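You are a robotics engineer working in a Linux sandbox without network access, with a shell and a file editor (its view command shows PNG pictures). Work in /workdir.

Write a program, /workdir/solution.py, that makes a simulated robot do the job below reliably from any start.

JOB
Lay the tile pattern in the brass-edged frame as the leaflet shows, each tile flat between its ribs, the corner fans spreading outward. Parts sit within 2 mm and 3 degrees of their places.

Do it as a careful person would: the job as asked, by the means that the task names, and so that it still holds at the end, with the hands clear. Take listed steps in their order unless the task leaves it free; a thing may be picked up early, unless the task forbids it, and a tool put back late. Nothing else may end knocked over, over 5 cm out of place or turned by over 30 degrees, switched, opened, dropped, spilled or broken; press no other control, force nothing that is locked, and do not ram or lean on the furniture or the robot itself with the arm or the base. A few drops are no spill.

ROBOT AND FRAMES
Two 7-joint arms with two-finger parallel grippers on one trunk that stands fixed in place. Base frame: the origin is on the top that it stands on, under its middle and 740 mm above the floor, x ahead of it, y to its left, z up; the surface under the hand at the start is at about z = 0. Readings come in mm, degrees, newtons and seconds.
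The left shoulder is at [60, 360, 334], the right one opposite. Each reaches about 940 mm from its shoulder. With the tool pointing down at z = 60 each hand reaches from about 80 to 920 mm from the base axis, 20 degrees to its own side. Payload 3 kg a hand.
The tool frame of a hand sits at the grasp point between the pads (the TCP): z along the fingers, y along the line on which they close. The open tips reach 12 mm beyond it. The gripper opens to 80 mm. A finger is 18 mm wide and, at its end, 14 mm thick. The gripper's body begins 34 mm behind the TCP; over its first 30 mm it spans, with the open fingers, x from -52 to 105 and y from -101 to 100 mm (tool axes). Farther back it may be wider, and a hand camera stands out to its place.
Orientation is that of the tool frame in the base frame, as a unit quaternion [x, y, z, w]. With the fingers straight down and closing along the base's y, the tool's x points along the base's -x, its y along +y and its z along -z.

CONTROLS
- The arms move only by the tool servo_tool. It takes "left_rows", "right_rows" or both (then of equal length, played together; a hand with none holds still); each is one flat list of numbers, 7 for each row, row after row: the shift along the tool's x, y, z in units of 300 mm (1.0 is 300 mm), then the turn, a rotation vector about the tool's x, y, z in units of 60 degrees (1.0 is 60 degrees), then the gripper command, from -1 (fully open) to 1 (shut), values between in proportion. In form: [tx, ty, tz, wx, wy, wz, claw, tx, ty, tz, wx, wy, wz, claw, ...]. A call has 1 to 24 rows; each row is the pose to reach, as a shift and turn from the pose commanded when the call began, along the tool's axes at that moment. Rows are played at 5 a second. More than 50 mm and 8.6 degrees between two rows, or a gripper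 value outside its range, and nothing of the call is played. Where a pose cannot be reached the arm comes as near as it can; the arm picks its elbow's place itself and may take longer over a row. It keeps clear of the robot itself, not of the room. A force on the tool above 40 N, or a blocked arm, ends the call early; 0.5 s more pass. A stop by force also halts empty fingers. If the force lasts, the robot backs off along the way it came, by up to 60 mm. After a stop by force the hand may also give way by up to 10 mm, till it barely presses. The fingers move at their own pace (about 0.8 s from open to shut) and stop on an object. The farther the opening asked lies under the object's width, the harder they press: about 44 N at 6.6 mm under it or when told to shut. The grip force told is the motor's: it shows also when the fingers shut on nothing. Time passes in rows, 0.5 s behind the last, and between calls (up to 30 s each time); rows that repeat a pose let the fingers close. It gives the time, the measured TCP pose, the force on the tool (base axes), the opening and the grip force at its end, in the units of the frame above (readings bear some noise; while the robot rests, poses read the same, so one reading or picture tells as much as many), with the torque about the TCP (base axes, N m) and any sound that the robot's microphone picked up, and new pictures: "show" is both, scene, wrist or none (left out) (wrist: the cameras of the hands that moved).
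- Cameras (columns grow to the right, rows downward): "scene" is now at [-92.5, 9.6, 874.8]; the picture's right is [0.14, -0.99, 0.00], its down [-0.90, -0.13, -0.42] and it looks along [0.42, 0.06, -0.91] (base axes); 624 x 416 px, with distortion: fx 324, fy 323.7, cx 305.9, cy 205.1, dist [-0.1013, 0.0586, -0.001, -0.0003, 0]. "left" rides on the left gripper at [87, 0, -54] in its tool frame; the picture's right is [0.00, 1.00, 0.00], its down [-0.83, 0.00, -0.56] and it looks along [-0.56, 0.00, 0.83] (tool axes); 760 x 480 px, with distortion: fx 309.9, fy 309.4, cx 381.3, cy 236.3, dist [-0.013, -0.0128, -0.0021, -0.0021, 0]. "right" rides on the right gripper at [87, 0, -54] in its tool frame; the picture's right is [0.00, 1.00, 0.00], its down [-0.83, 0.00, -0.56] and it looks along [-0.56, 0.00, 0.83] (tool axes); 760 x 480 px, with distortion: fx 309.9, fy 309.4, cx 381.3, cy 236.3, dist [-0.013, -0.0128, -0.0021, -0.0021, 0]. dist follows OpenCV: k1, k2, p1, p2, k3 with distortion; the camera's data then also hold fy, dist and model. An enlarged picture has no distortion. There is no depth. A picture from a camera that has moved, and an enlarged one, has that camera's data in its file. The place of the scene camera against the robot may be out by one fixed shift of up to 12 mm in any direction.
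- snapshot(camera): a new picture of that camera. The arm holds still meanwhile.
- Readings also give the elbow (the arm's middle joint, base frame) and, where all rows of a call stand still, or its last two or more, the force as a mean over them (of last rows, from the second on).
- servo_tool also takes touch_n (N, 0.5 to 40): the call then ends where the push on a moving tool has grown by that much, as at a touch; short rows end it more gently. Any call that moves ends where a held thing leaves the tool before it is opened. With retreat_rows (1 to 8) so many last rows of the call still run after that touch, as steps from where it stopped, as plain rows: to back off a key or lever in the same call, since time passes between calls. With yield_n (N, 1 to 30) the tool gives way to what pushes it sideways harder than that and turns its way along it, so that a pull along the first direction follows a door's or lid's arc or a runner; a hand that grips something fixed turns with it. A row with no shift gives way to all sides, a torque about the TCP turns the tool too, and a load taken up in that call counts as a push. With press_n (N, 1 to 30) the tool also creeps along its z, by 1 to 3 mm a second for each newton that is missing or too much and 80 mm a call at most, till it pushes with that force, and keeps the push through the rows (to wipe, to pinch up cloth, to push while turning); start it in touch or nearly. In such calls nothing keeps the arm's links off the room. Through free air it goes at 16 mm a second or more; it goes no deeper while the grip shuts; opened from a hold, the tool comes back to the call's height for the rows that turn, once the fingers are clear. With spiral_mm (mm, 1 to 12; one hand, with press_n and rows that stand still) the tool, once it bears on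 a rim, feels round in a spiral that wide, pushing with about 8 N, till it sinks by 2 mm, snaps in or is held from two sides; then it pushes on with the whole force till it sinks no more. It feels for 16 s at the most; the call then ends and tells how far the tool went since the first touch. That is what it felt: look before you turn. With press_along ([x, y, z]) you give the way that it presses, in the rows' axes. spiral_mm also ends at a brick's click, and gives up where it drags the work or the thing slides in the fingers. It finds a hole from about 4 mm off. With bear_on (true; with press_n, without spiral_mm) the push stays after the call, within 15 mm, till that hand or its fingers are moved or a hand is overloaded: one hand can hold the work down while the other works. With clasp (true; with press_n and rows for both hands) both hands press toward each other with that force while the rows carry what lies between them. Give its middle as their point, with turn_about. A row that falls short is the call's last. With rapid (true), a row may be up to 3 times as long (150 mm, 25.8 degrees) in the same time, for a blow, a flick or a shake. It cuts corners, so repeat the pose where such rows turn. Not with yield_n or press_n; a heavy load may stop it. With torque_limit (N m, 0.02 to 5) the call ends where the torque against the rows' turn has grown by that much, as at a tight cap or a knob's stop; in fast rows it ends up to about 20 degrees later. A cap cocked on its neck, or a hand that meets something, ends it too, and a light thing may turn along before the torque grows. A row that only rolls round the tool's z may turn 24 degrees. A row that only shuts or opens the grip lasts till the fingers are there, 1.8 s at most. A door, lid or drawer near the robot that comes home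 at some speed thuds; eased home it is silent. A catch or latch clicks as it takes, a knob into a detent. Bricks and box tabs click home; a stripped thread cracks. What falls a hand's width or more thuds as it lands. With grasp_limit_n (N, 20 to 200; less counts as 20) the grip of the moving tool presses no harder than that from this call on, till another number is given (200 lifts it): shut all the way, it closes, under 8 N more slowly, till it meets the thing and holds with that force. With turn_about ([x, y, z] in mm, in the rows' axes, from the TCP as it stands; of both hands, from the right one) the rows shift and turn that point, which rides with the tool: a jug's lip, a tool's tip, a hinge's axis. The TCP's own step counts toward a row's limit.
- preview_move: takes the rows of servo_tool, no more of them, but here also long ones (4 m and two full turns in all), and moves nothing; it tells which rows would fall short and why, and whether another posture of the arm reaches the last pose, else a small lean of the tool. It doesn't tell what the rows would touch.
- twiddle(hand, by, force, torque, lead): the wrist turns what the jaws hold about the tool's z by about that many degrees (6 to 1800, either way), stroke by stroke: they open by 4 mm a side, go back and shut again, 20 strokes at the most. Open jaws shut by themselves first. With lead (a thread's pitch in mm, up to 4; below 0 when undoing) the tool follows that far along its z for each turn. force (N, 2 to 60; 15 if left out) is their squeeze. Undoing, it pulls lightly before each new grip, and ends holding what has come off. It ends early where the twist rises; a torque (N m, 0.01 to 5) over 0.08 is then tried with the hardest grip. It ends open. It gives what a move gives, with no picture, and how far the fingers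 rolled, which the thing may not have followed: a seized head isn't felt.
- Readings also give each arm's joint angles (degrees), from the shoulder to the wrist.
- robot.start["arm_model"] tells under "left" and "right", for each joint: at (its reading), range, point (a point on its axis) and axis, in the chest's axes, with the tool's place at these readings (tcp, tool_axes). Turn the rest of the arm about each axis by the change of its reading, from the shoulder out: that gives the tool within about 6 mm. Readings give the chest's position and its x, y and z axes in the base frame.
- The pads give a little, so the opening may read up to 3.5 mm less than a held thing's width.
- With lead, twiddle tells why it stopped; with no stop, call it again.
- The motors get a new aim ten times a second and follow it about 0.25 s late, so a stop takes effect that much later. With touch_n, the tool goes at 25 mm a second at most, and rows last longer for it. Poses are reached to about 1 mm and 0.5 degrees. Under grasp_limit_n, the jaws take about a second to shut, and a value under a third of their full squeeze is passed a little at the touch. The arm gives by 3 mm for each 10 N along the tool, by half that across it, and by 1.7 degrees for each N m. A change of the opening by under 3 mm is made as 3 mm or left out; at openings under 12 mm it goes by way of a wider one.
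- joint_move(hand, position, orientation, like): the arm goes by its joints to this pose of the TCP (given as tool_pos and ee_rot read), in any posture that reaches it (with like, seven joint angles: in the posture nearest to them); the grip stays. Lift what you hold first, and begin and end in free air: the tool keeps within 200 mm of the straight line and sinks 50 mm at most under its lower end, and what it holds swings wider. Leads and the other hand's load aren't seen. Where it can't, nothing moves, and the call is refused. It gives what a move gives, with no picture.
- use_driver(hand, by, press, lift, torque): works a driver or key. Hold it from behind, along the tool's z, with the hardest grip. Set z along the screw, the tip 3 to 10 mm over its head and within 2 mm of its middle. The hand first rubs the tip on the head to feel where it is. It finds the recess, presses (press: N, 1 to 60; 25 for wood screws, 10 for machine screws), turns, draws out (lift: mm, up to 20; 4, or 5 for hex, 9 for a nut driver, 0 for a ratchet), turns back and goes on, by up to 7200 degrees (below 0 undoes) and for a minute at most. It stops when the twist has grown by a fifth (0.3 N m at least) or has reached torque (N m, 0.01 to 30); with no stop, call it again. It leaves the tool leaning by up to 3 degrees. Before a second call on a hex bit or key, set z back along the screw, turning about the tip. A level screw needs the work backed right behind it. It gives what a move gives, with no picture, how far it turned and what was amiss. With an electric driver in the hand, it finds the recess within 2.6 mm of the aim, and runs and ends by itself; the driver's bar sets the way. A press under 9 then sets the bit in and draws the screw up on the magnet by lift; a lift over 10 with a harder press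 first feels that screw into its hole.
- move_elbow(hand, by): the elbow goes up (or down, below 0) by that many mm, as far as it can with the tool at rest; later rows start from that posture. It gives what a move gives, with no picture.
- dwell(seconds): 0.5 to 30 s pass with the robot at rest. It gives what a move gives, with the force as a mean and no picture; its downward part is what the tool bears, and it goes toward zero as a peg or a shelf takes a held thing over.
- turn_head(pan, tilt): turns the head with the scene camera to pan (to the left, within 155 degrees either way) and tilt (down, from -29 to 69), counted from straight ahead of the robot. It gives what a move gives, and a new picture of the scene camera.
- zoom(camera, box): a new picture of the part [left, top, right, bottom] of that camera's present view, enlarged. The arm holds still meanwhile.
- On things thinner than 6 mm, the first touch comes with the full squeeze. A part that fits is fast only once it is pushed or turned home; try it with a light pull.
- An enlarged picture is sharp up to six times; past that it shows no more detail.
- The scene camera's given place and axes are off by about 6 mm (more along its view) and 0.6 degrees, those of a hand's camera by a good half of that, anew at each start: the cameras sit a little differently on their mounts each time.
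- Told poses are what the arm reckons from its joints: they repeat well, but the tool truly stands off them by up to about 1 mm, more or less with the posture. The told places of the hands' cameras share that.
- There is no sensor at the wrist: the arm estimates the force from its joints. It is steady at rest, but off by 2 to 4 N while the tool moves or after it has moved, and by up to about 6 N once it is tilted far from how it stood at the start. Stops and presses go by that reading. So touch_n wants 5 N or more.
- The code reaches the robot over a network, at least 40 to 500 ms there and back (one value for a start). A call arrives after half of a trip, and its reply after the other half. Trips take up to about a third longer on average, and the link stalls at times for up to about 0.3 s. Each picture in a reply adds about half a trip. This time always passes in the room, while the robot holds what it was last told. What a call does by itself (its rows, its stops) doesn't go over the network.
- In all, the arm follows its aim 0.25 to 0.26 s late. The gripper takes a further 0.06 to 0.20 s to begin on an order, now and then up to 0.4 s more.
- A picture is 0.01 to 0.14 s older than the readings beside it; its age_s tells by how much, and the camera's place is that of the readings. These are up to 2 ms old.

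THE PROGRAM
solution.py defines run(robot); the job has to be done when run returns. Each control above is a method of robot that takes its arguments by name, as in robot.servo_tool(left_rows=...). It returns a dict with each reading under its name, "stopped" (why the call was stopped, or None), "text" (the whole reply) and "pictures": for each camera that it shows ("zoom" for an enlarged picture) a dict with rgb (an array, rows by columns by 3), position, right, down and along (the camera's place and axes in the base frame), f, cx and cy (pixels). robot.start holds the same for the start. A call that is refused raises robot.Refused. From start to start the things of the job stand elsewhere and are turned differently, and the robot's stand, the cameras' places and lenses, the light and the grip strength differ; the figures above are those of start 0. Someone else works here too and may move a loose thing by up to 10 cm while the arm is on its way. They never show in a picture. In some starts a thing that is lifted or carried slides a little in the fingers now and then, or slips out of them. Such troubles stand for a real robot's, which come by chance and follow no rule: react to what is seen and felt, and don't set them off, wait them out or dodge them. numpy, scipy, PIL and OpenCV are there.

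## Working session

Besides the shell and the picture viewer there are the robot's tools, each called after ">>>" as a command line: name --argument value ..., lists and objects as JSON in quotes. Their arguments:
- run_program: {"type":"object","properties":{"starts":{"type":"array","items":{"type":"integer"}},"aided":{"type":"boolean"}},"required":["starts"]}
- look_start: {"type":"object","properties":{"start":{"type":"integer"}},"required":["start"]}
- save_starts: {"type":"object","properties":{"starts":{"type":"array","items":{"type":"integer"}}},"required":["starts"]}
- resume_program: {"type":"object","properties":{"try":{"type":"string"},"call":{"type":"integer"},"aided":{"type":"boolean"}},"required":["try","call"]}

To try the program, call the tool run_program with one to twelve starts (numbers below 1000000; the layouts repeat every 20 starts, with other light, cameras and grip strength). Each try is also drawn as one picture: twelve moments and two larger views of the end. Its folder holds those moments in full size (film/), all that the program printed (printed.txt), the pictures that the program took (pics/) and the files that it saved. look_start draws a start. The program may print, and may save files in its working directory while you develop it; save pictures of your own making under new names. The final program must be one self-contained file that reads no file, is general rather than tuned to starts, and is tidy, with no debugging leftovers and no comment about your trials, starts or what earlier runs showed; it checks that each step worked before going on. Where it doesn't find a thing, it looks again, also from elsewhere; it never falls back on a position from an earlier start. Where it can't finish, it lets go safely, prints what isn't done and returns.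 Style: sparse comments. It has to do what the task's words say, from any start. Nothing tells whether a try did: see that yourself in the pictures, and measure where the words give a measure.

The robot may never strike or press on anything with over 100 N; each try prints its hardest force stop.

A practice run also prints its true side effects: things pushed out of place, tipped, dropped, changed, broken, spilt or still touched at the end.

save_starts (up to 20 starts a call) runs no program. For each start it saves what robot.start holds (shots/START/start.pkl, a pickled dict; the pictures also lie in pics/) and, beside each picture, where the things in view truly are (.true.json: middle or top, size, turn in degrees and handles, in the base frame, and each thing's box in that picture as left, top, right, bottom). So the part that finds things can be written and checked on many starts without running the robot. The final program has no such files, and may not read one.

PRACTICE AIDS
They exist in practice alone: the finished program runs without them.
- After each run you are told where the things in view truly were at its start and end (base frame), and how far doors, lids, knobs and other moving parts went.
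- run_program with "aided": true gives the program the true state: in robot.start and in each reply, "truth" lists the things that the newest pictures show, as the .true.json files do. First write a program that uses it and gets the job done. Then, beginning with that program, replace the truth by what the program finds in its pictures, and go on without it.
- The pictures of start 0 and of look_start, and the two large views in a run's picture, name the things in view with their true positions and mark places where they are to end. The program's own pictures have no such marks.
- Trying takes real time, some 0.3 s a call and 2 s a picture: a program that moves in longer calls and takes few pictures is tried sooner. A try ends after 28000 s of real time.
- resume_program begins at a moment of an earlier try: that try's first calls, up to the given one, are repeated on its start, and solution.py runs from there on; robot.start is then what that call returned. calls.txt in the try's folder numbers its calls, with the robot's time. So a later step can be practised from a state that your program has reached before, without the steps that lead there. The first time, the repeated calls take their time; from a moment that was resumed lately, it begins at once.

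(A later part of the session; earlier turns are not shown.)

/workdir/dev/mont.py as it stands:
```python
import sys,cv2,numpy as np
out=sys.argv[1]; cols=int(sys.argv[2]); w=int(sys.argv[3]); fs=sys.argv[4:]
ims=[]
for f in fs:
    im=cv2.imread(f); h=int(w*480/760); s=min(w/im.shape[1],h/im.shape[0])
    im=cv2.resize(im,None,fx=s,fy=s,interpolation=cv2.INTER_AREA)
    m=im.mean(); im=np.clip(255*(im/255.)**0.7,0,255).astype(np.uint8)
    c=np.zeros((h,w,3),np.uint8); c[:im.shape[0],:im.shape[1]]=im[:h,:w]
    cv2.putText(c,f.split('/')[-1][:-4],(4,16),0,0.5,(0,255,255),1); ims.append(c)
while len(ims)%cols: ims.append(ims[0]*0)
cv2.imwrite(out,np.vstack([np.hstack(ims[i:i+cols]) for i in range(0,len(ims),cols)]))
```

View /workdir/dev/a.png

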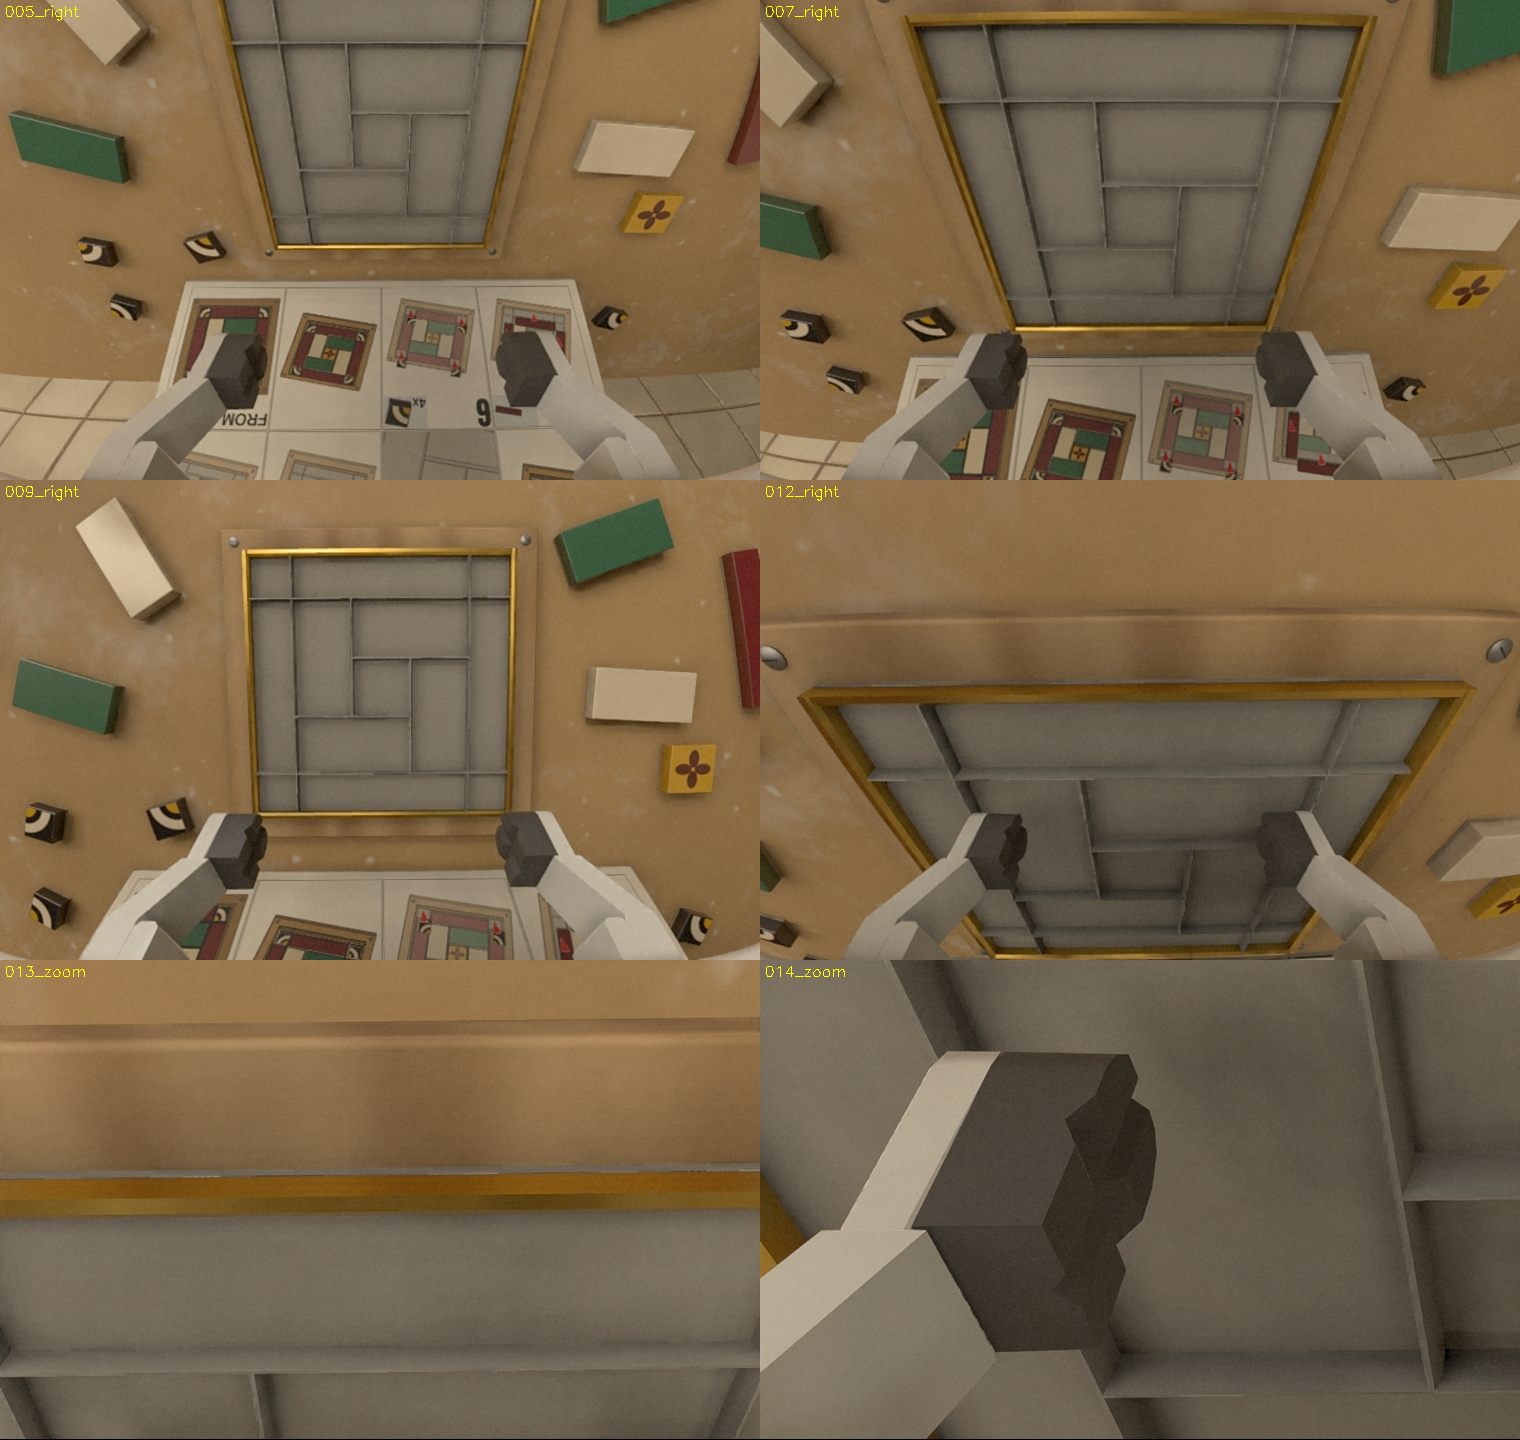

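View /workdir/dev/b.png

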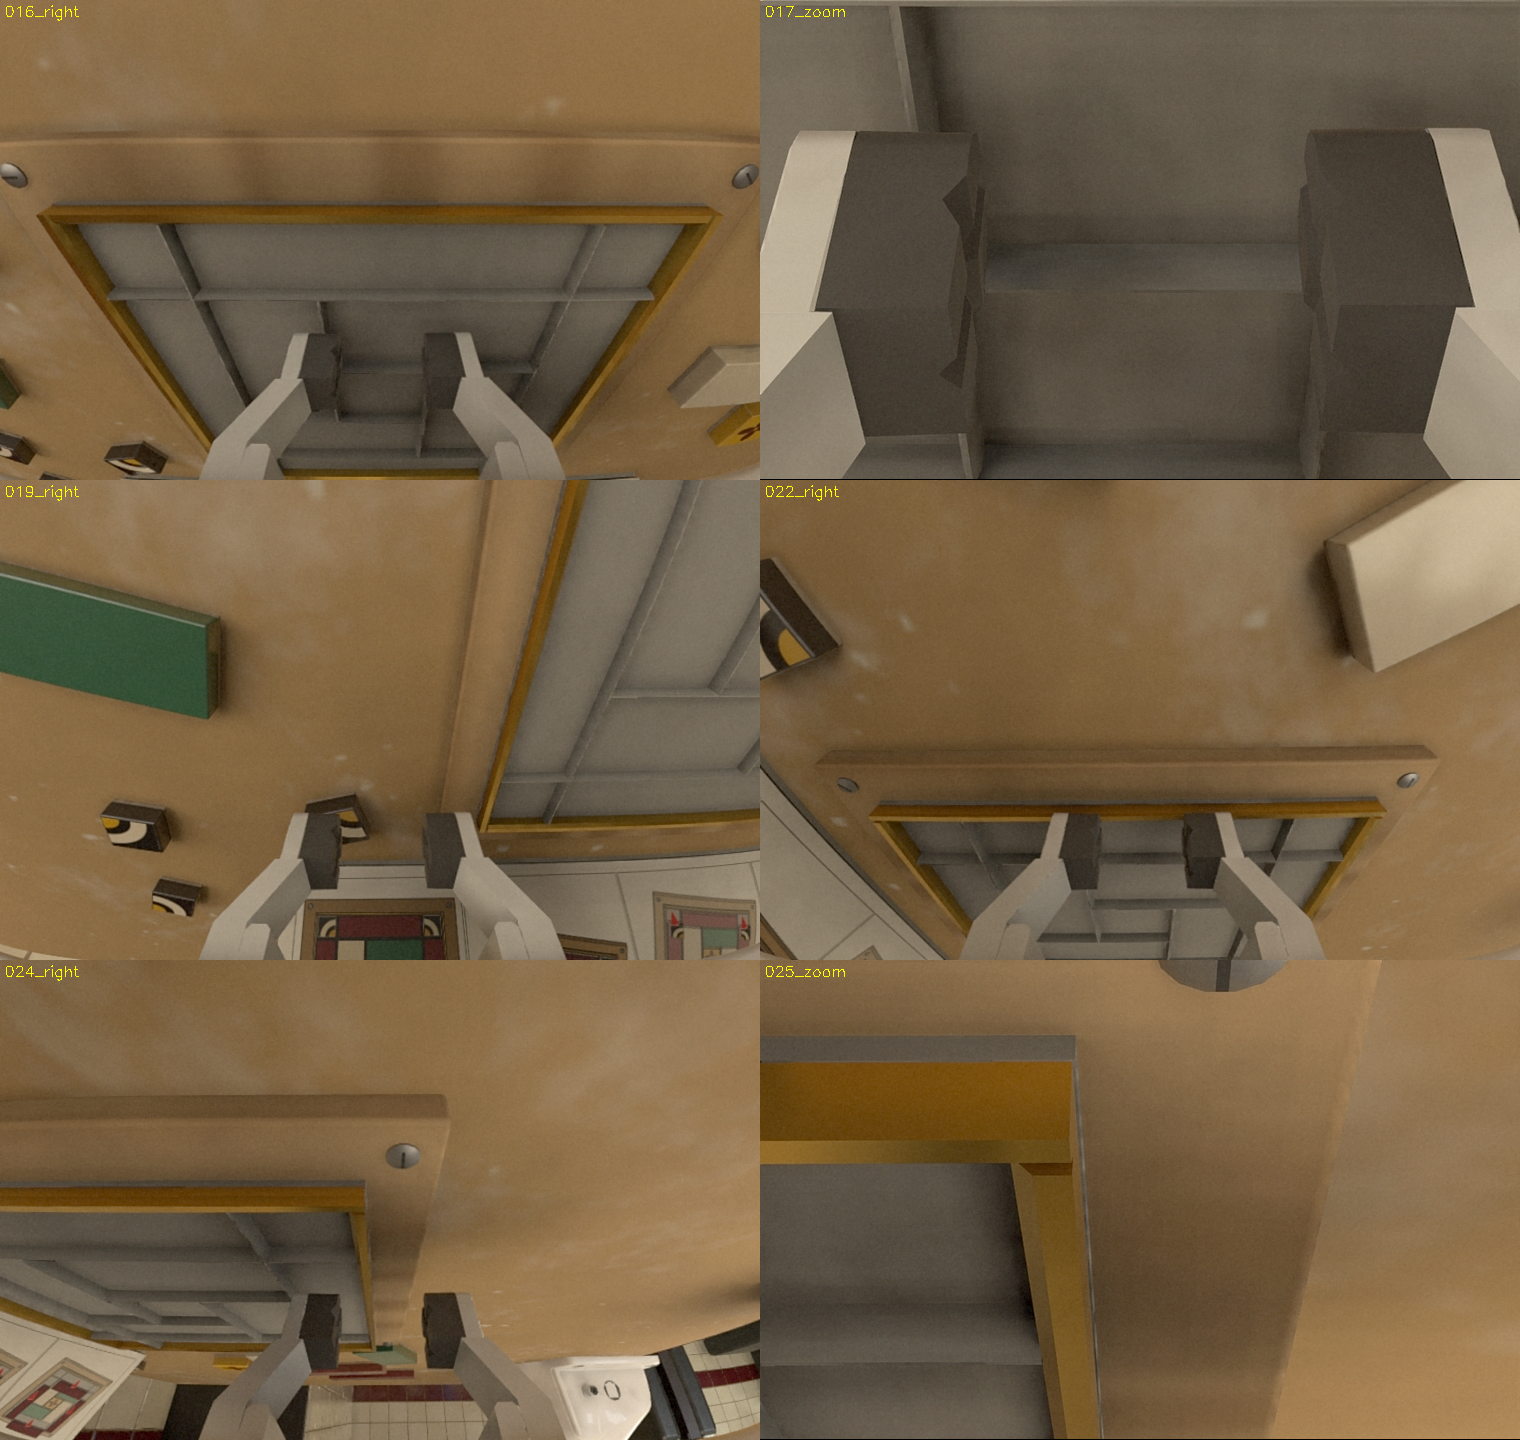

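```bash
cd /workdir; cat > dev/cam.py <<'EOF'
import numpy as np, cv2, pickle
from scipy.spatial.transform import Rotation as Ro
class Cam:
    def __init__(s,p):
        s.o=np.array(p['position'],float); R=np.array([p['right'],p['down'],p['along']],float).T
        u,_,vt=np.linalg.svd(R); s.R=u@vt
        s.K=np.array([[p['f'],0,p['cx']],[0,p.get('fy',p['f']),p['cy']],[0,0,1.]]); s.d=np.array(p.get('dist',[0]*5),float); s.rgb=p['rgb']
    def proj(s,P):
        q=(np.asarray(P,float)-s.o)@s.R; x=q[...,0]/q[...,2]; y=q[...,1]/q[...,2]; r2=x*x+y*y; k1,k2,p1,p2,k3=s.d
        g=1+k1*r2+k2*r2*r2
        return np.stack([s.K[0,0]*(x*g+2*p1*x*y+p2*(r2+2*x*x))+s.K[0,2],s.K[1,1]*(y*g+p1*(r2+2*y*y)+2*p2*x*y)+s.K[1,2]],-1)
    def ray(s,uv):
        n=cv2.undistortPointsIter(np.array(uv,float).reshape(-1,1,2),s.K,s.d,None,None,(3,50,1e-9)).reshape(-1,2)
        return np.c_[n,np.ones(len(n))]@s.R.T
    def hit(s,uv,z):
        r=s.ray(uv); return s.o+r*((z-s.o[2])/r[:,2:])
def tri(cs,uvs):
    A=np.zeros((3,3));b=np.zeros(3)
    for c,uv in zip(cs,uvs):
        r=c.ray(uv)[0]; r/=np.linalg.norm(r); M=np.eye(3)-np.outer(r,r); A+=M; b+=M@c.o
    P=np.linalg.solve(A,b); return P,[np.round(c.proj(P)-uv,1) for c,uv in zip(cs,uvs)]
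EOF
cat > dev/t1.py <<'EOF'
import sys; sys.path.insert(0,'dev')
from cam import *
L=pickle.load(open('runs/004_start3/log.pkl','rb')); C={l['tag']:Cam(l['pic']) for l in L}
np.set_printoptions(precision=2,suppress=True)
for l in L:
    p=l['pic']; st=l['st']; R=Ro.from_quat(st['right_ee_rot']).as_matrix(); c=C[l['tag']]
    print(l['tag'],(c.o-st['right_tool_pos'])@R, Ro.from_matrix(R.T@c.R).as_euler('zyx',degrees=True),p['f'],p['cx'],p['cy'],p.get('fy'),p['rgb'].shape,st['right_ee_rot'])
print('screw nr',tri([C['c'],C['e'],C['g']],[(234,61),(13,175),(1407-760,300)]))
print('screw nl',tri([C['c'],C['e']],[(526,60),(746,177)]))
print('screw fr',tri([C['a'],C['g']],[(269,252),(88,304)]))
print('screw fl',C['a'].hit([(492,252)],10))
print('brass nr',tri([C['c'],C['e'],C['g']],[(243,69),(38,215),(1386-760,335)]))
print('brass nl',tri([C['c'],C['e']],[(516,68),(723,214)]))
print('brass fr',tri([C['c'],C['g'],C['a']],[(253,337),(110,337),(273,249)]))
print('leaf bottom',C['a'].hit([(186,281),(573,278)],0))
print('table edge',C['a'].hit([(100,379),(660,375)],0))
EOF
python3 dev/t1.py
```

```text
a [ 86.6   -0.23 -52.7 ] [ 90.05 -34.28   0.01] 309.9 381.3 236.3 309.4 (480, 760, 3) [-0.001, 1.0, 0.0, 0.0]
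b [ 86.7   -0.33 -52.8 ] [ 90.03 -34.28  -0.05] 309.9 381.3 236.3 309.4 (480, 760, 3) [-0.001, 1.0, 0.0, 0.0]
c [ 86.18  -0.13 -52.76] [ 89.96 -34.22   0.01] 309.9 381.3 236.3 309.4 (480, 760, 3) [0.002, 0.966, -0.001, -0.258]
d [ 86.4   -0.4  -52.63] [ 89.91 -34.23  -0.03] 309.9 381.3 236.3 309.4 (480, 760, 3) [0.003, 1.0, 0.003, -0.001]
d1 [ 86.41  -0.2  -52.73] [ 89.91 -34.21  -0.01] 636.8 381.1 283.1 None (479, 760, 3) [0.003, 1.0, 0.003, -0.001]
d2 [ 86.41  -0.2  -52.73] [ 89.91 -34.21   0.01] 1187.7 833.3 -283.6 None (479, 760, 3) [0.003, 1.0, 0.003, -0.001]
e [ 86.71  -0.37 -52.65] [ 90.   -34.24  -0.08] 309.9 381.3 236.3 309.4 (480, 760, 3) [-0.002, 1.0, -0.003, -0.002]
e1 [ 86.71  -0.37 -52.65] [ 90.01 -34.24  -0.08] 1209.4 379.5 -249.6 None (479, 760, 3) [-0.002, 1.0, -0.003, -0.002]
f [ 86.81  -0.07 -52.83] [ 90.09 -34.27   0.05] 309.9 381.3 236.3 309.4 (480, 760, 3) [-0.003, 1.0, 0.002, -0.001]
g [ 86.7   -0.04 -52.7 ] [ 90.01 -34.23  -0.  ] 309.9 381.3 236.3 309.4 (480, 760, 3) [-0.705, 0.709, -0.001, 0.001]
h [ 87.08   0.18 -52.89] [ 89.98 -34.26   0.02] 309.9 381.3 236.3 309.4 (480, 760, 3) [0.697, -0.696, -0.122, -0.123]
h1 [ 86.92   0.28 -53.04] [ 89.98 -34.27   0.03] 1228.6 380.1 144.2 None (479, 760, 3) [0.697, -0.696, -0.122, -0.123]
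screw nr (array([ 298.34, -109.72,   10.3 ]), [array([ 0. , -0.3]), array([-1. ,  0.1]), array([-1.2, -0.3])])
screw nl (array([297.72, 108.42,   9.98]), [array([ 0.5, -0.5]), array([-1.7,  0.4])])
screw fr (array([ 514.93, -108.68,   11.47]), [array([ 0.5, -1.3]), array([-4.4,  0.9])])
screw fl [[517.48 108.71  10.  ]]
brass nr (array([307.58, -99.55,  18.24]), [array([ 0.2, -0.7]), array([-1.9,  0.6]), array([-1.9, -0.8])])
brass nl (array([306.53,  98.31,  17.15]), [array([ 1., -1.]), array([-3.8,  0.6])])
brass fr (array([505.48, -99.42,  19.58]), [array([-1.1, -1. ]), array([-6.,  1.]), array([ 1.8, -1.1])])
leaf bottom [[ 565.72 -214.48    0.  ]
 [ 561.23  210.58    0.  ]]
table edge [[ 766.52 -420.36    0.  ]
 [ 758.27  418.56    0.  ]]
```

```bash
cd /workdir; cat > dev/mini.py <<'EOF'
import numpy as np, cv2, pickle
from scipy.spatial.transform import Rotation as Ro
def down(yaw,tilt=0):
    return Ro.from_euler('z',yaw,degrees=True).as_matrix()@np.diag([-1.,1,-1])@Ro.from_euler('y',tilt,degrees=True).as_matrix()
class B:
    def __init__(s,robot):
        s.r=robot; s.st=dict(robot.start); s.g={'left':-1,'right':-1}; s.log=[]
        s.cmd={h:s.pose(h) for h in s.g}
    def pose(s,h):
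        return np.array(s.st[h+'_tool_pos'],float),Ro.from_quat(s.st[h+'_ee_rot']).as_matrix()
    def mv(s,h,p,R,gap=None,step=40,hold=1,**kw):
        p0,R0=s.cmd[h]; p=np.array(p,float)
        if gap is not None: s.g[h]=1-gap/40
        d=R0.T@(p-p0); w=Ro.from_matrix(R0.T@R).as_rotvec(degrees=True)
        n=int(max(1,np.ceil(np.linalg.norm(d)/step),np.ceil(np.linalg.norm(w)/8)))
        rows=[]
        for i in list(range(1,n+1))+[n]*hold:
            rows+=list(d*i/n/300)+list(w*i/n/60)+[s.g[h]]
        r=s.r.servo_tool(**{h+'_rows':[float(x) for x in rows]},**kw)
        s.st.update(r)
        p1,R1=s.pose(h)
        s.cmd[h]=(p,R) if not r['stopped'] else (p1,R1)
        print(h[0],r['time'],np.round(p,1),'err',np.round(p1-p,2),np.round(Ro.from_matrix(R1@R.T).as_rotvec(degrees=True),2),'F',r[h+'_force'],'gap',r[h+'_finger_gap'],r[h+'_grip_force'],r['stopped'] or '',[l for l in r['text'].split('\n') if not l.startswith(('left','right','chest','head','time'))] or '')
        return r
    def keep(s,tag,h,r,cam=None):
        p=r['pictures'][cam or h]
        s.log.append(dict(tag=tag,hand=h,pic=p,st={k:v for k,v in s.st.items() if k not in('pictures','text')}))
    def snap(s,tag,h):
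        r=s.r.snapshot(camera=h); s.keep(tag,h,r); return r
    def zoom(s,tag,h,box):
        r=s.r.zoom(camera=h,box=box); s.keep(tag,h,r,'zoom'); return r
    def save(s):
        pickle.dump(s.log,open('log.pkl','wb'))
EOF
cat dev/mini.py > solution.py; cat >> solution.py <<'EOF'
def run(robot):
    b=B(robot); R='right';L='left'
    b.mv(L,[450,380,330],down(0))
    b.mv(R,[450,-200,300],down(0))
    b.mv(R,[460,0,160],down(0,30)); b.snap('top',R)
    b.mv(R,[480,-155,130],down(0,0)); b.snap('leaf',R); b.zoom('leafz',R,[280,290,480,440])
    b.mv(R,[420,-22,45],down(0),gap=80); b.snap('r0',R); b.zoom('r0z',R,[318,190,445,270]);b.zoom('r0y',R,[318,100,445,180])
    b.mv(R,[420,-66,45],down(0)); b.zoom('r1z',R,[240,90,430,210])
    b.mv(R,[380,-22,45],down(0)); b.zoom('r2z',R,[318,190,445,270])
    b.mv(R,[400,-140,40],down(0),gap=0,hold=4); b.snap('shut',R);b.zoom('shutz',R,[318,320,445,400])
    for P,yaw in (([400,-140],0),([400,-140],90),([250,-60],0),([560,-400],0)):
        b.mv(R,P+[40],down(yaw))
        b.mv(R,P+[16],down(yaw))
        b.mv(R,P+[4],down(yaw),step=1,touch_n=5)
        r=robot.dwell(seconds=0.5); print('  dwell',r['right_tool_pos'],r['right_force'])
        b.snap('touch',R)
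        b.mv(R,P+[40],down(yaw))
    b.mv(R,[400,-140,40],down(0))
    for d in ([.3,0,0],[.6,0,0],[.9,0,0],[.9,.4,0],[.9,.8,0],[.9,.8,-.5],[.9,.8,-1],[0,0,0],[0,0,0]):
        b.mv(R,np.array([400,-140,40])+d,down(0))
    b.mv(R,[400,-140,40],down(.3));b.mv(R,[400,-140,40],down(.6));b.mv(R,[400,-140,40],down(0))
    b.mv(R,[410,-254,60],down(-16),gap=55)
    b.mv(R,[410,-254,60],down(-106)); b.snap('g0',R)
    b.mv(R,[410,-254,17],down(-106)); b.snap('g1',R)
    b.mv(R,[410,-254,17],down(-106),gap=0,hold=5); b.snap('g2',R); b.zoom('g2z',R,[254,250,508,410])
    b.mv(R,[410,-254,50],down(-106),step=10); b.snap('g3',R); b.zoom('g3z',R,[254,250,508,410])
    b.mv(R,[410,-120,50],down(-30)); b.snap('g4',R); b.zoom('g4z',R,[254,250,508,410])
    b.mv(R,[410,-254,50],down(-106));
    b.mv(R,[410,-254,21],down(-106),step=10)
    b.mv(R,[410,-254,21],down(-106),gap=46,hold=3); b.snap('g5',R)
    b.mv(R,[410,-254,60],down(-106))
    b.save()
EOF
```

```text
(no output)
```

>>> run_program --starts '[3]'

```text
start 3: the program ran to its end; ended at 81 s after 74 calls; force stops 0; side effects: none; picture: runs/005_start3/film.png
truly, at the start (base frame, mm): flower tile middle [473.0, 253.0, 6.0], turned -91.0 degrees; oblong tile middle [294.0, 182.0, 6.0], turned -70.0 degrees; border tile middle [358.0, 307.0, 6.0], turned 12.0 degrees; corner tile middle [511.0, -173.0, 6.0], turned -74.0 degrees; oblong tile middle [304.0, -196.0, 6.0], turned -149.0 degrees; border tile middle [314.0, 375.0, 6.0], turned -174.0 degrees; corner tile middle [517.0, -285.0, 6.0], turned -13.0 degrees; oblong tile middle [410.0, -254.0, 6.0], turned -106.0 degrees; border tile middle [317.0, -353.0, 6.0], turned 1.0 degrees; corner tile middle [619.0, 275.0, 6.0], turned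 -109.0 degrees; oblong tile middle [413.0, 208.0, 6.0], turned -93.0 degrees; border tile middle [399.0, -403.0, 6.0], turned 1.0 degrees; corner tile middle [597.0, -294.0, 6.0], turned 67.0 degrees; leaflet middle [654.0, 0.0, 133.0], turned -90.0 degrees
truly, at the end (base frame, mm): flower tile middle [473.0, 253.0, 6.0], turned -91.0 degrees; oblong tile middle [294.0, 182.0, 6.0], turned -70.0 degrees; border tile middle [358.0, 307.0, 6.0], turned 12.0 degrees; corner tile middle [511.0, -173.0, 6.0], turned -74.0 degrees; oblong tile middle [304.0, -196.0, 6.0], turned -149.0 degrees; border tile middle [314.0, 375.0, 6.0], turned -174.0 degrees; corner tile middle [517.0, -285.0, 6.0], turned -13.0 degrees; oblong tile middle [409.0, -254.0, 6.0], turned -106.0 degrees; border tile middle [317.0, -353.0, 6.0], turned 1.0 degrees; corner tile middle [619.0, 275.0, 6.0], turned -109.0 degrees; oblong tile middle [413.0, 208.0, 6.0], turned -93.0 degrees; border tile middle [399.0, -403.0, 6.0], turned 1.0 degrees; corner tile middle [597.0, -294.0, 6.0], turned 67.0 degrees; leaflet middle [654.0, 0.0, 133.0], turned -90.0 degrees
 0.5]
r 46.0 [ 560. -400.   40.] err [-0.7  0.2  0.2] [ 0.34 -0.11  0.11] F [-0.5, 0.8, -0.6] gap 0.0 20.1  
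r 48.4 [ 400. -140.   40.] err [-0.5 -0.1  0.6] [ 0.34 -0.11  0.  ] F [-1.1, -1.2, 1.0] gap 0.0 20.2  
r 49.4 [ 400.3 -140.    40. ] err [-0.7 -0.1  0.7] [ 0.34 -0.11  0.11] F [-1.2, -1.3, 0.9] gap 0.0 20.0  
r 50.3 [ 400.6 -140.    40. ] err [-1.  -0.2  0.7] [ 0.34 -0.11  0.11] F [-1.0, -1.2, 1.2] gap 0.0 20.0  
r 51.3 [ 400.9 -140.    40. ] err [-0.3 -0.4  0.6] [ 0.34 -0.11  0.11] F [-1.6, -1.3, 1.2] gap 0.0 19.5  
r 52.3 [ 400.9 -139.6   40. ] err [-0.1  0.   0.7] [ 0.34 -0.11  0.11] F [-1.1, -1.9, 0.8] gap 0.0 19.9  
r 53.3 [ 400.9 -139.2   40. ] err [-0.1 -0.4  0.7] [ 0.34 -0.11  0.11] F [-1.2, -1.7, 0.8] gap 0.0 19.7  
r 54.3 [ 400.9 -139.2   39.5] err [-0.1 -0.4  1.2] [ 0.34 -0.11  0.11] F [-1.2, -1.8, 0.7] gap 0.0 20.4  
r 55.3 [ 400.9 -139.2   39. ] err [-0.2 -0.1  0.6] [ 0.34 -0.11  0.11] F [-0.9, -1.7, 1.0] gap 0.0 20.1  
r 56.3 [ 400. -140.   40.] err [-0.4 -0.4  0.7] [ 0.34 -0.11  0.11] F [-0.1, -0.8, 0.9] gap 0.0 19.8  
r 57.3 [ 400. -140.   40.] err [-0.5 -0.4  0.6] [ 0.34 -0.11  0.11] F [-0.2, -0.9, 1.0] gap 0.0 19.9  
r 58.4 [ 400. -140.   40.] err [-0.4 -0.4  0.6] [ 0.34 -0.11 -0.19] F [-0.3, -0.8, 1.0] gap 0.0 20.1  
r 59.5 [ 400. -140.   40.] err [-0.4 -0.4  0.6] [ 0.34 -0.11 -0.03] F [-0.7, -0.7, 1.1] gap 0.0 19.6  
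r 60.5 [ 400. -140.   40.] err [-0.4 -0.4  0.6] [ 0.34 -0.11  0.11] F [-0.9, -0.8, 0.8] gap 0.0 19.9  
r 61.8 [ 410. -254.   60.] err [-0.3 -1.1  0.5] [ 0.36  0.07 -0.21] F [-1.4, -0.5, 1.3] gap 55.3 0.1  
r 65.0 [ 410. -254.   60.] err [-0.2 -0.2  0.3] [ 0.16 -0.02  0.22] F [-0.8, 0.7, 0.4] gap 55.3 0.1  
r 66.4 [ 410. -254.   17.] err [-0.3  0.   0. ] [ 0.16 -0.02  0.31] F [-1.5, -1.3, 1.8] gap 55.3 0.1  
r 68.5 [ 410. -254.   17.] err [-0.2 -0.1  1.3] [ 0.16 -0.02  0.31] F [-2.4, -0.2, 4.6] gap 39.4 39.1  
r 70.4 [ 410. -254.   50.] err [-0.5  0.1 -0.2] [ 0.16 -0.02  0.31] F [-1.3, -1.1, 0.0] gap 39.4 39.2  
r 73.5 [ 410. -120.   50.] err [-0.4  0.   0.9] [ 0.42  0.24 -0.27] F [-1.1, -1.7, -0.5] gap 39.4 38.5  
r 76.6 [ 410. -254.   50.] err [-0.6  0.2  0.5] [ 0.16 -0.02  0.15] F [-1.0, -0.1, 0.0] gap 39.4 39.1  
r 78.0 [ 410. -254.   21.] err [ 0.  -0.2  0.3] [ 0.16 -0.02  0.15] F [0.1, 1.6, 0.7] gap 39.4 39.2  
r 79.6 [ 410. -254.   21.] err [ 0.  -0.2  0.3] [ 0.16 -0.02  0.15] F [0.1, 1.6, 1.8] gap 46.4 0.2  
r 80.7 [ 410. -254.   60.] err [ 0.  -0.2  0.1] [ 0.16 -0.02  0.15] F [-0.8, -0.7, 1.2] gap 46.4 0.1
```

```bash
cd /workdir; cut -c1-230 runs/005_start3/printed.txt; ls runs/005_start3/pics/*.png | xargs -n1 basename | tr '\n' ' '
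```

```text
l 2.0 [450. 380. 330.] err [-0.4  0.5  0.2] [ 0.   -0.11  0.  ] F [-0.7, -0.1, -1.6] gap 80.0 0.1  
r 3.8 [ 450. -200.  300.] err [ 0.4 -0.1  0.2] [ 0.   -0.11  0.  ] F [-0.5, -0.4, 0.0] gap 80.0 0.1  
r 6.0 [460.   0. 160.] err [0.5 0.7 0.6] [-0.11  0.02  0.03] F [-1.2, 0.2, -1.2] gap 80.0 0.0  
r 7.7 [ 480. -155.  130.] err [-0.3  0.3  0.3] [0.11 0.34 0.  ] F [-0.3, 0.7, 0.2] gap 80.0 0.0  
r 9.7 [420. -22.  45.] err [-0.4  0.4  0.2] [-0.11 -0.11  0.  ] F [-0.9, 0.1, 0.1] gap 80.0 0.0  
r 11.5 [420. -66.  45.] err [0.  0.1 0.4] [ 0.   -0.11  0.  ] F [-1.2, 0.2, 0.9] gap 80.0 0.0  
r 12.8 [380. -22.  45.] err [0.4 0.7 0.2] [-0.11 -0.11  0.  ] F [-0.8, -1.6, 1.1] gap 80.0 0.0  
r 14.9 [ 400. -140.   40.] err [0.3 0.4 0.6] [-0.11 -0.11 -0.23] F [-1.4, 0.9, -0.3] gap 0.0 19.9  
r 16.2 [ 400. -140.   40.] err [0.3 0.5 0.6] [-0.11 -0.11 -0.23] F [-1.3, 0.9, -0.4] gap 0.0 20.2  
r 17.2 [ 400. -140.   16.] err [-0.6 -0.4  0.5] [-0.11 -0.11 -0.23] F [-0.9, 0.4, 1.9] gap 0.0 19.8  
r 19.1 [ 400. -140.    4.] err [-0.2  0.4  8.6] [-0.11 -0.11 -0.23] F [-2.4, 0.1, 1.1] gap 0.0 20.0 stopped in row 6 (right hand): the force on the tool changed by as much as was asked; the commanded pose now lies on the row's lin
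  dwell [399.8, -139.6, 12.6] [-2.3, 0.3, 1.1]
r 21.3 [ 400. -140.   40.] err [-0.2 -0.4  0.4] [0.   0.   0.23] F [-0.1, 0.4, -0.6] gap 0.0 19.7  
r 24.5 [ 400. -140.   40.] err [ 0.1 -0.4 -0.2] [-0.24  0.08  0.  ] F [-1.8, -1.0, 0.4] gap 0.0 19.8  
r 25.5 [ 400. -140.   16.] err [ 0.3 -0.1 -0.4] [-0.16  0.    0.  ] F [-0.6, 0.0, 0.7] gap 0.0 19.3  
r 27.2 [ 400. -140.    4.] err [-0.6 -0.7  8.6] [-0.16  0.    0.  ] F [-0.3, -1.1, 1.0] gap 0.0 20.1 stopped in row 6 (right hand): the force on the tool changed by as much as was asked; the commanded pose now lies on the row's li
  dwell [399.6, -140.7, 12.6] [0.1, -0.9, 0.9]
r 29.4 [ 400. -140.   40.] err [ 0.8 -0.2 -0.2] [ 0.4  -0.08  0.4 ] F [0.5, 0.9, -0.5] gap 0.0 20.1  
r 32.6 [250. -60.  40.] err [0.3 0.2 0.8] [0.34 0.23 0.23] F [-1.0, -1.9, 0.3] gap 0.0 20.1  
r 33.6 [250. -60.  16.] err [0.7 0.3 0.9] [0.23 0.34 0.34] F [-3.3, 1.2, 1.6] gap 0.0 20.1  
r 35.5 [250. -60.   4.] err [0.1 0.1 8.9] [0.34 0.23 0.46] F [-2.6, 0.4, 1.1] gap 0.0 20.7 stopped in row 6 (right hand): the force on the tool changed by as much as was asked; the commanded pose now lies on the row's line, as far
  dwell [250.1, -60.0, 12.9] [-2.7, 0.4, 1.3]
r 37.7 [250. -60.  40.] err [ 0.2 -0.2 -0.2] [-0.34 -0.23 -0.23] F [-0.9, -0.2, -0.2] gap 0.0 20.2  
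r 40.9 [ 560. -400.   40.] err [-1.3 -1.9  0.2] [-0.23  0.   -0.34] F [-1.4, 0.3, 1.6] gap 0.0 19.3  
r 42.0 [ 560. -400.   16.] err [-1.2 -1.8  0.2] [-0.23  0.   -0.34] F [-1.5, -0.2, 1.4] gap 0.0 20.3  
r 43.8 [ 560. -400.    4.] err [-1.2 -1.8  8.7] [-0.23 -0.11 -0.34] F [-1.7, -0.5, 0.6] gap 0.0 19.6 stopped in row 6 (right hand): the force on the tool changed by as much as was asked; the commanded pose now lies on the row's li
  dwell [558.8, -401.8, 12.7] [-1.9, -0.3, 0.5]
r 46.0 [ 560. -400.   40.] err [-0.7  0.2  0.2] [ 0.34 -0.11  0.11] F [-0.5, 0.8, -0.6] gap 0.0 20.1  
r 48.4 [ 400. -140.   40.] err [-0.5 -0.1  0.6] [ 0.34 -0.11  0.  ] F [-1.1, -1.2, 1.0] gap 0.0 20.2  
r 49.4 [ 400.3 -140.    40. ] err [-0.7 -0.1  0.7] [ 0.34 -0.11  0.11] F [-1.2, -1.3, 0.9] gap 0.0 20.0  
r 50.3 [ 400.6 -140.    40. ] err [-1.  -0.2  0.7] [ 0.34 -0.11  0.11] F [-1.0, -1.2, 1.2] gap 0.0 20.0  
r 51.3 [ 400.9 -140.    40. ] err [-0.3 -0.4  0.6] [ 0.34 -0.11  0.11] F [-1.6, -1.3, 1.2] gap 0.0 19.5  
r 52.3 [ 400.9 -139.6   40. ] err [-0.1  0.   0.7] [ 0.34 -0.11  0.11] F [-1.1, -1.9, 0.8] gap 0.0 19.9  
r 53.3 [ 400.9 -139.2   40. ] err [-0.1 -0.4  0.7] [ 0.34 -0.11  0.11] F [-1.2, -1.7, 0.8] gap 0.0 19.7  
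r 54.3 [ 400.9 -139.2   39.5] err [-0.1 -0.4  1.2] [ 0.34 -0.11  0.11] F [-1.2, -1.8, 0.7] gap 0.0 20.4  
r 55.3 [ 400.9 -139.2   39. ] err [-0.2 -0.1  0.6] [ 0.34 -0.11  0.11] F [-0.9, -1.7, 1.0] gap 0.0 20.1  
r 56.3 [ 400. -140.   40.] err [-0.4 -0.4  0.7] [ 0.34 -0.11  0.11] F [-0.1, -0.8, 0.9] gap 0.0 19.8  
r 57.3 [ 400. -140.   40.] err [-0.5 -0.4  0.6] [ 0.34 -0.11  0.11] F [-0.2, -0.9, 1.0] gap 0.0 19.9  
r 58.4 [ 400. -140.   40.] err [-0.4 -0.4  0.6] [ 0.34 -0.11 -0.19] F [-0.3, -0.8, 1.0] gap 0.0 20.1  
r 59.5 [ 400. -140.   40.] err [-0.4 -0.4  0.6] [ 0.34 -0.11 -0.03] F [-0.7, -0.7, 1.1] gap 0.0 19.6  
r 60.5 [ 400. -140.   40.] err [-0.4 -0.4  0.6] [ 0.34 -0.11  0.11] F [-0.9, -0.8, 0.8] gap 0.0 19.9  
r 61.8 [ 410. -254.   60.] err [-0.3 -1.1  0.5] [ 0.36  0.07 -0.21] F [-1.4, -0.5, 1.3] gap 55.3 0.1  
r 65.0 [ 410. -254.   60.] err [-0.2 -0.2  0.3] [ 0.16 -0.02  0.22] F [-0.8, 0.7, 0.4] gap 55.3 0.1  
r 66.4 [ 410. -254.   17.] err [-0.3  0.   0. ] [ 0.16 -0.02  0.31] F [-1.5, -1.3, 1.8] gap 55.3 0.1  
r 68.5 [ 410. -254.   17.] err [-0.2 -0.1  1.3] [ 0.16 -0.02  0.31] F [-2.4, -0.2, 4.6] gap 39.4 39.1  
r 70.4 [ 410. -254.   50.] err [-0.5  0.1 -0.2] [ 0.16 -0.02  0.31] F [-1.3, -1.1, 0.0] gap 39.4 39.2  
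r 73.5 [ 410. -120.   50.] err [-0.4  0.   0.9] [ 0.42  0.24 -0.27] F [-1.1, -1.7, -0.5] gap 39.4 38.5  
r 76.6 [ 410. -254.   50.] err [-0.6  0.2  0.5] [ 0.16 -0.02  0.15] F [-1.0, -0.1, 0.0] gap 39.4 39.1  
r 78.0 [ 410. -254.   21.] err [ 0.  -0.2  0.3] [ 0.16 -0.02  0.15] F [0.1, 1.6, 0.7] gap 39.4 39.2  
r 79.6 [ 410. -254.   21.] err [ 0.  -0.2  0.3] [ 0.16 -0.02  0.15] F [0.1, 1.6, 1.8] gap 46.4 0.2  
r 80.7 [ 410. -254.   60.] err [ 0.  -0.2  0.1] [ 0.16 -0.02  0.15] F [-0.8, -0.7, 1.2] gap 46.4 0.1  
000_left.png 000_right.png 000_scene.png 005_right.png 007_right.png 008_zoom.png 010_right.png 011_zoom.png 012_zoom.png 015_zoom.png 017_zoom.png 019_right.png 020_zoom.png 026_right.png 033_right.png 040_right.png 048_right.png 068_right.png 071_right.png 073_right.png 074_zoom.png 076_right.png 077_zoom.png 080_right.png 081_zoom.png 086_right.png 
```

```bash
cd /workdir; grep -m1 -o "stopped in row.*" runs/005_start3/printed.txt; cd runs/005_start3/pics; python3 ../../../dev/mont.py ../../../dev/a.png 2 760 008_zoom.png 011_zoom.png 015_zoom.png 017_zoom.png 020_zoom.png 026_right.png;  python3 ../../../dev/mont.py ../../../dev/b.png 2 760 068_right.png 074_zoom.png 077_zoom.png 081_zoom.png
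```

```text
stopped in row 6 (right hand): the force on the tool changed by as much as was asked; the commanded pose now lies on the row's line, as far along as the tool got ["stopped in row 6 (right hand): the force on the tool changed by as much as was asked; the commanded pose now lies on the row's line, as far along as the tool got"]
```

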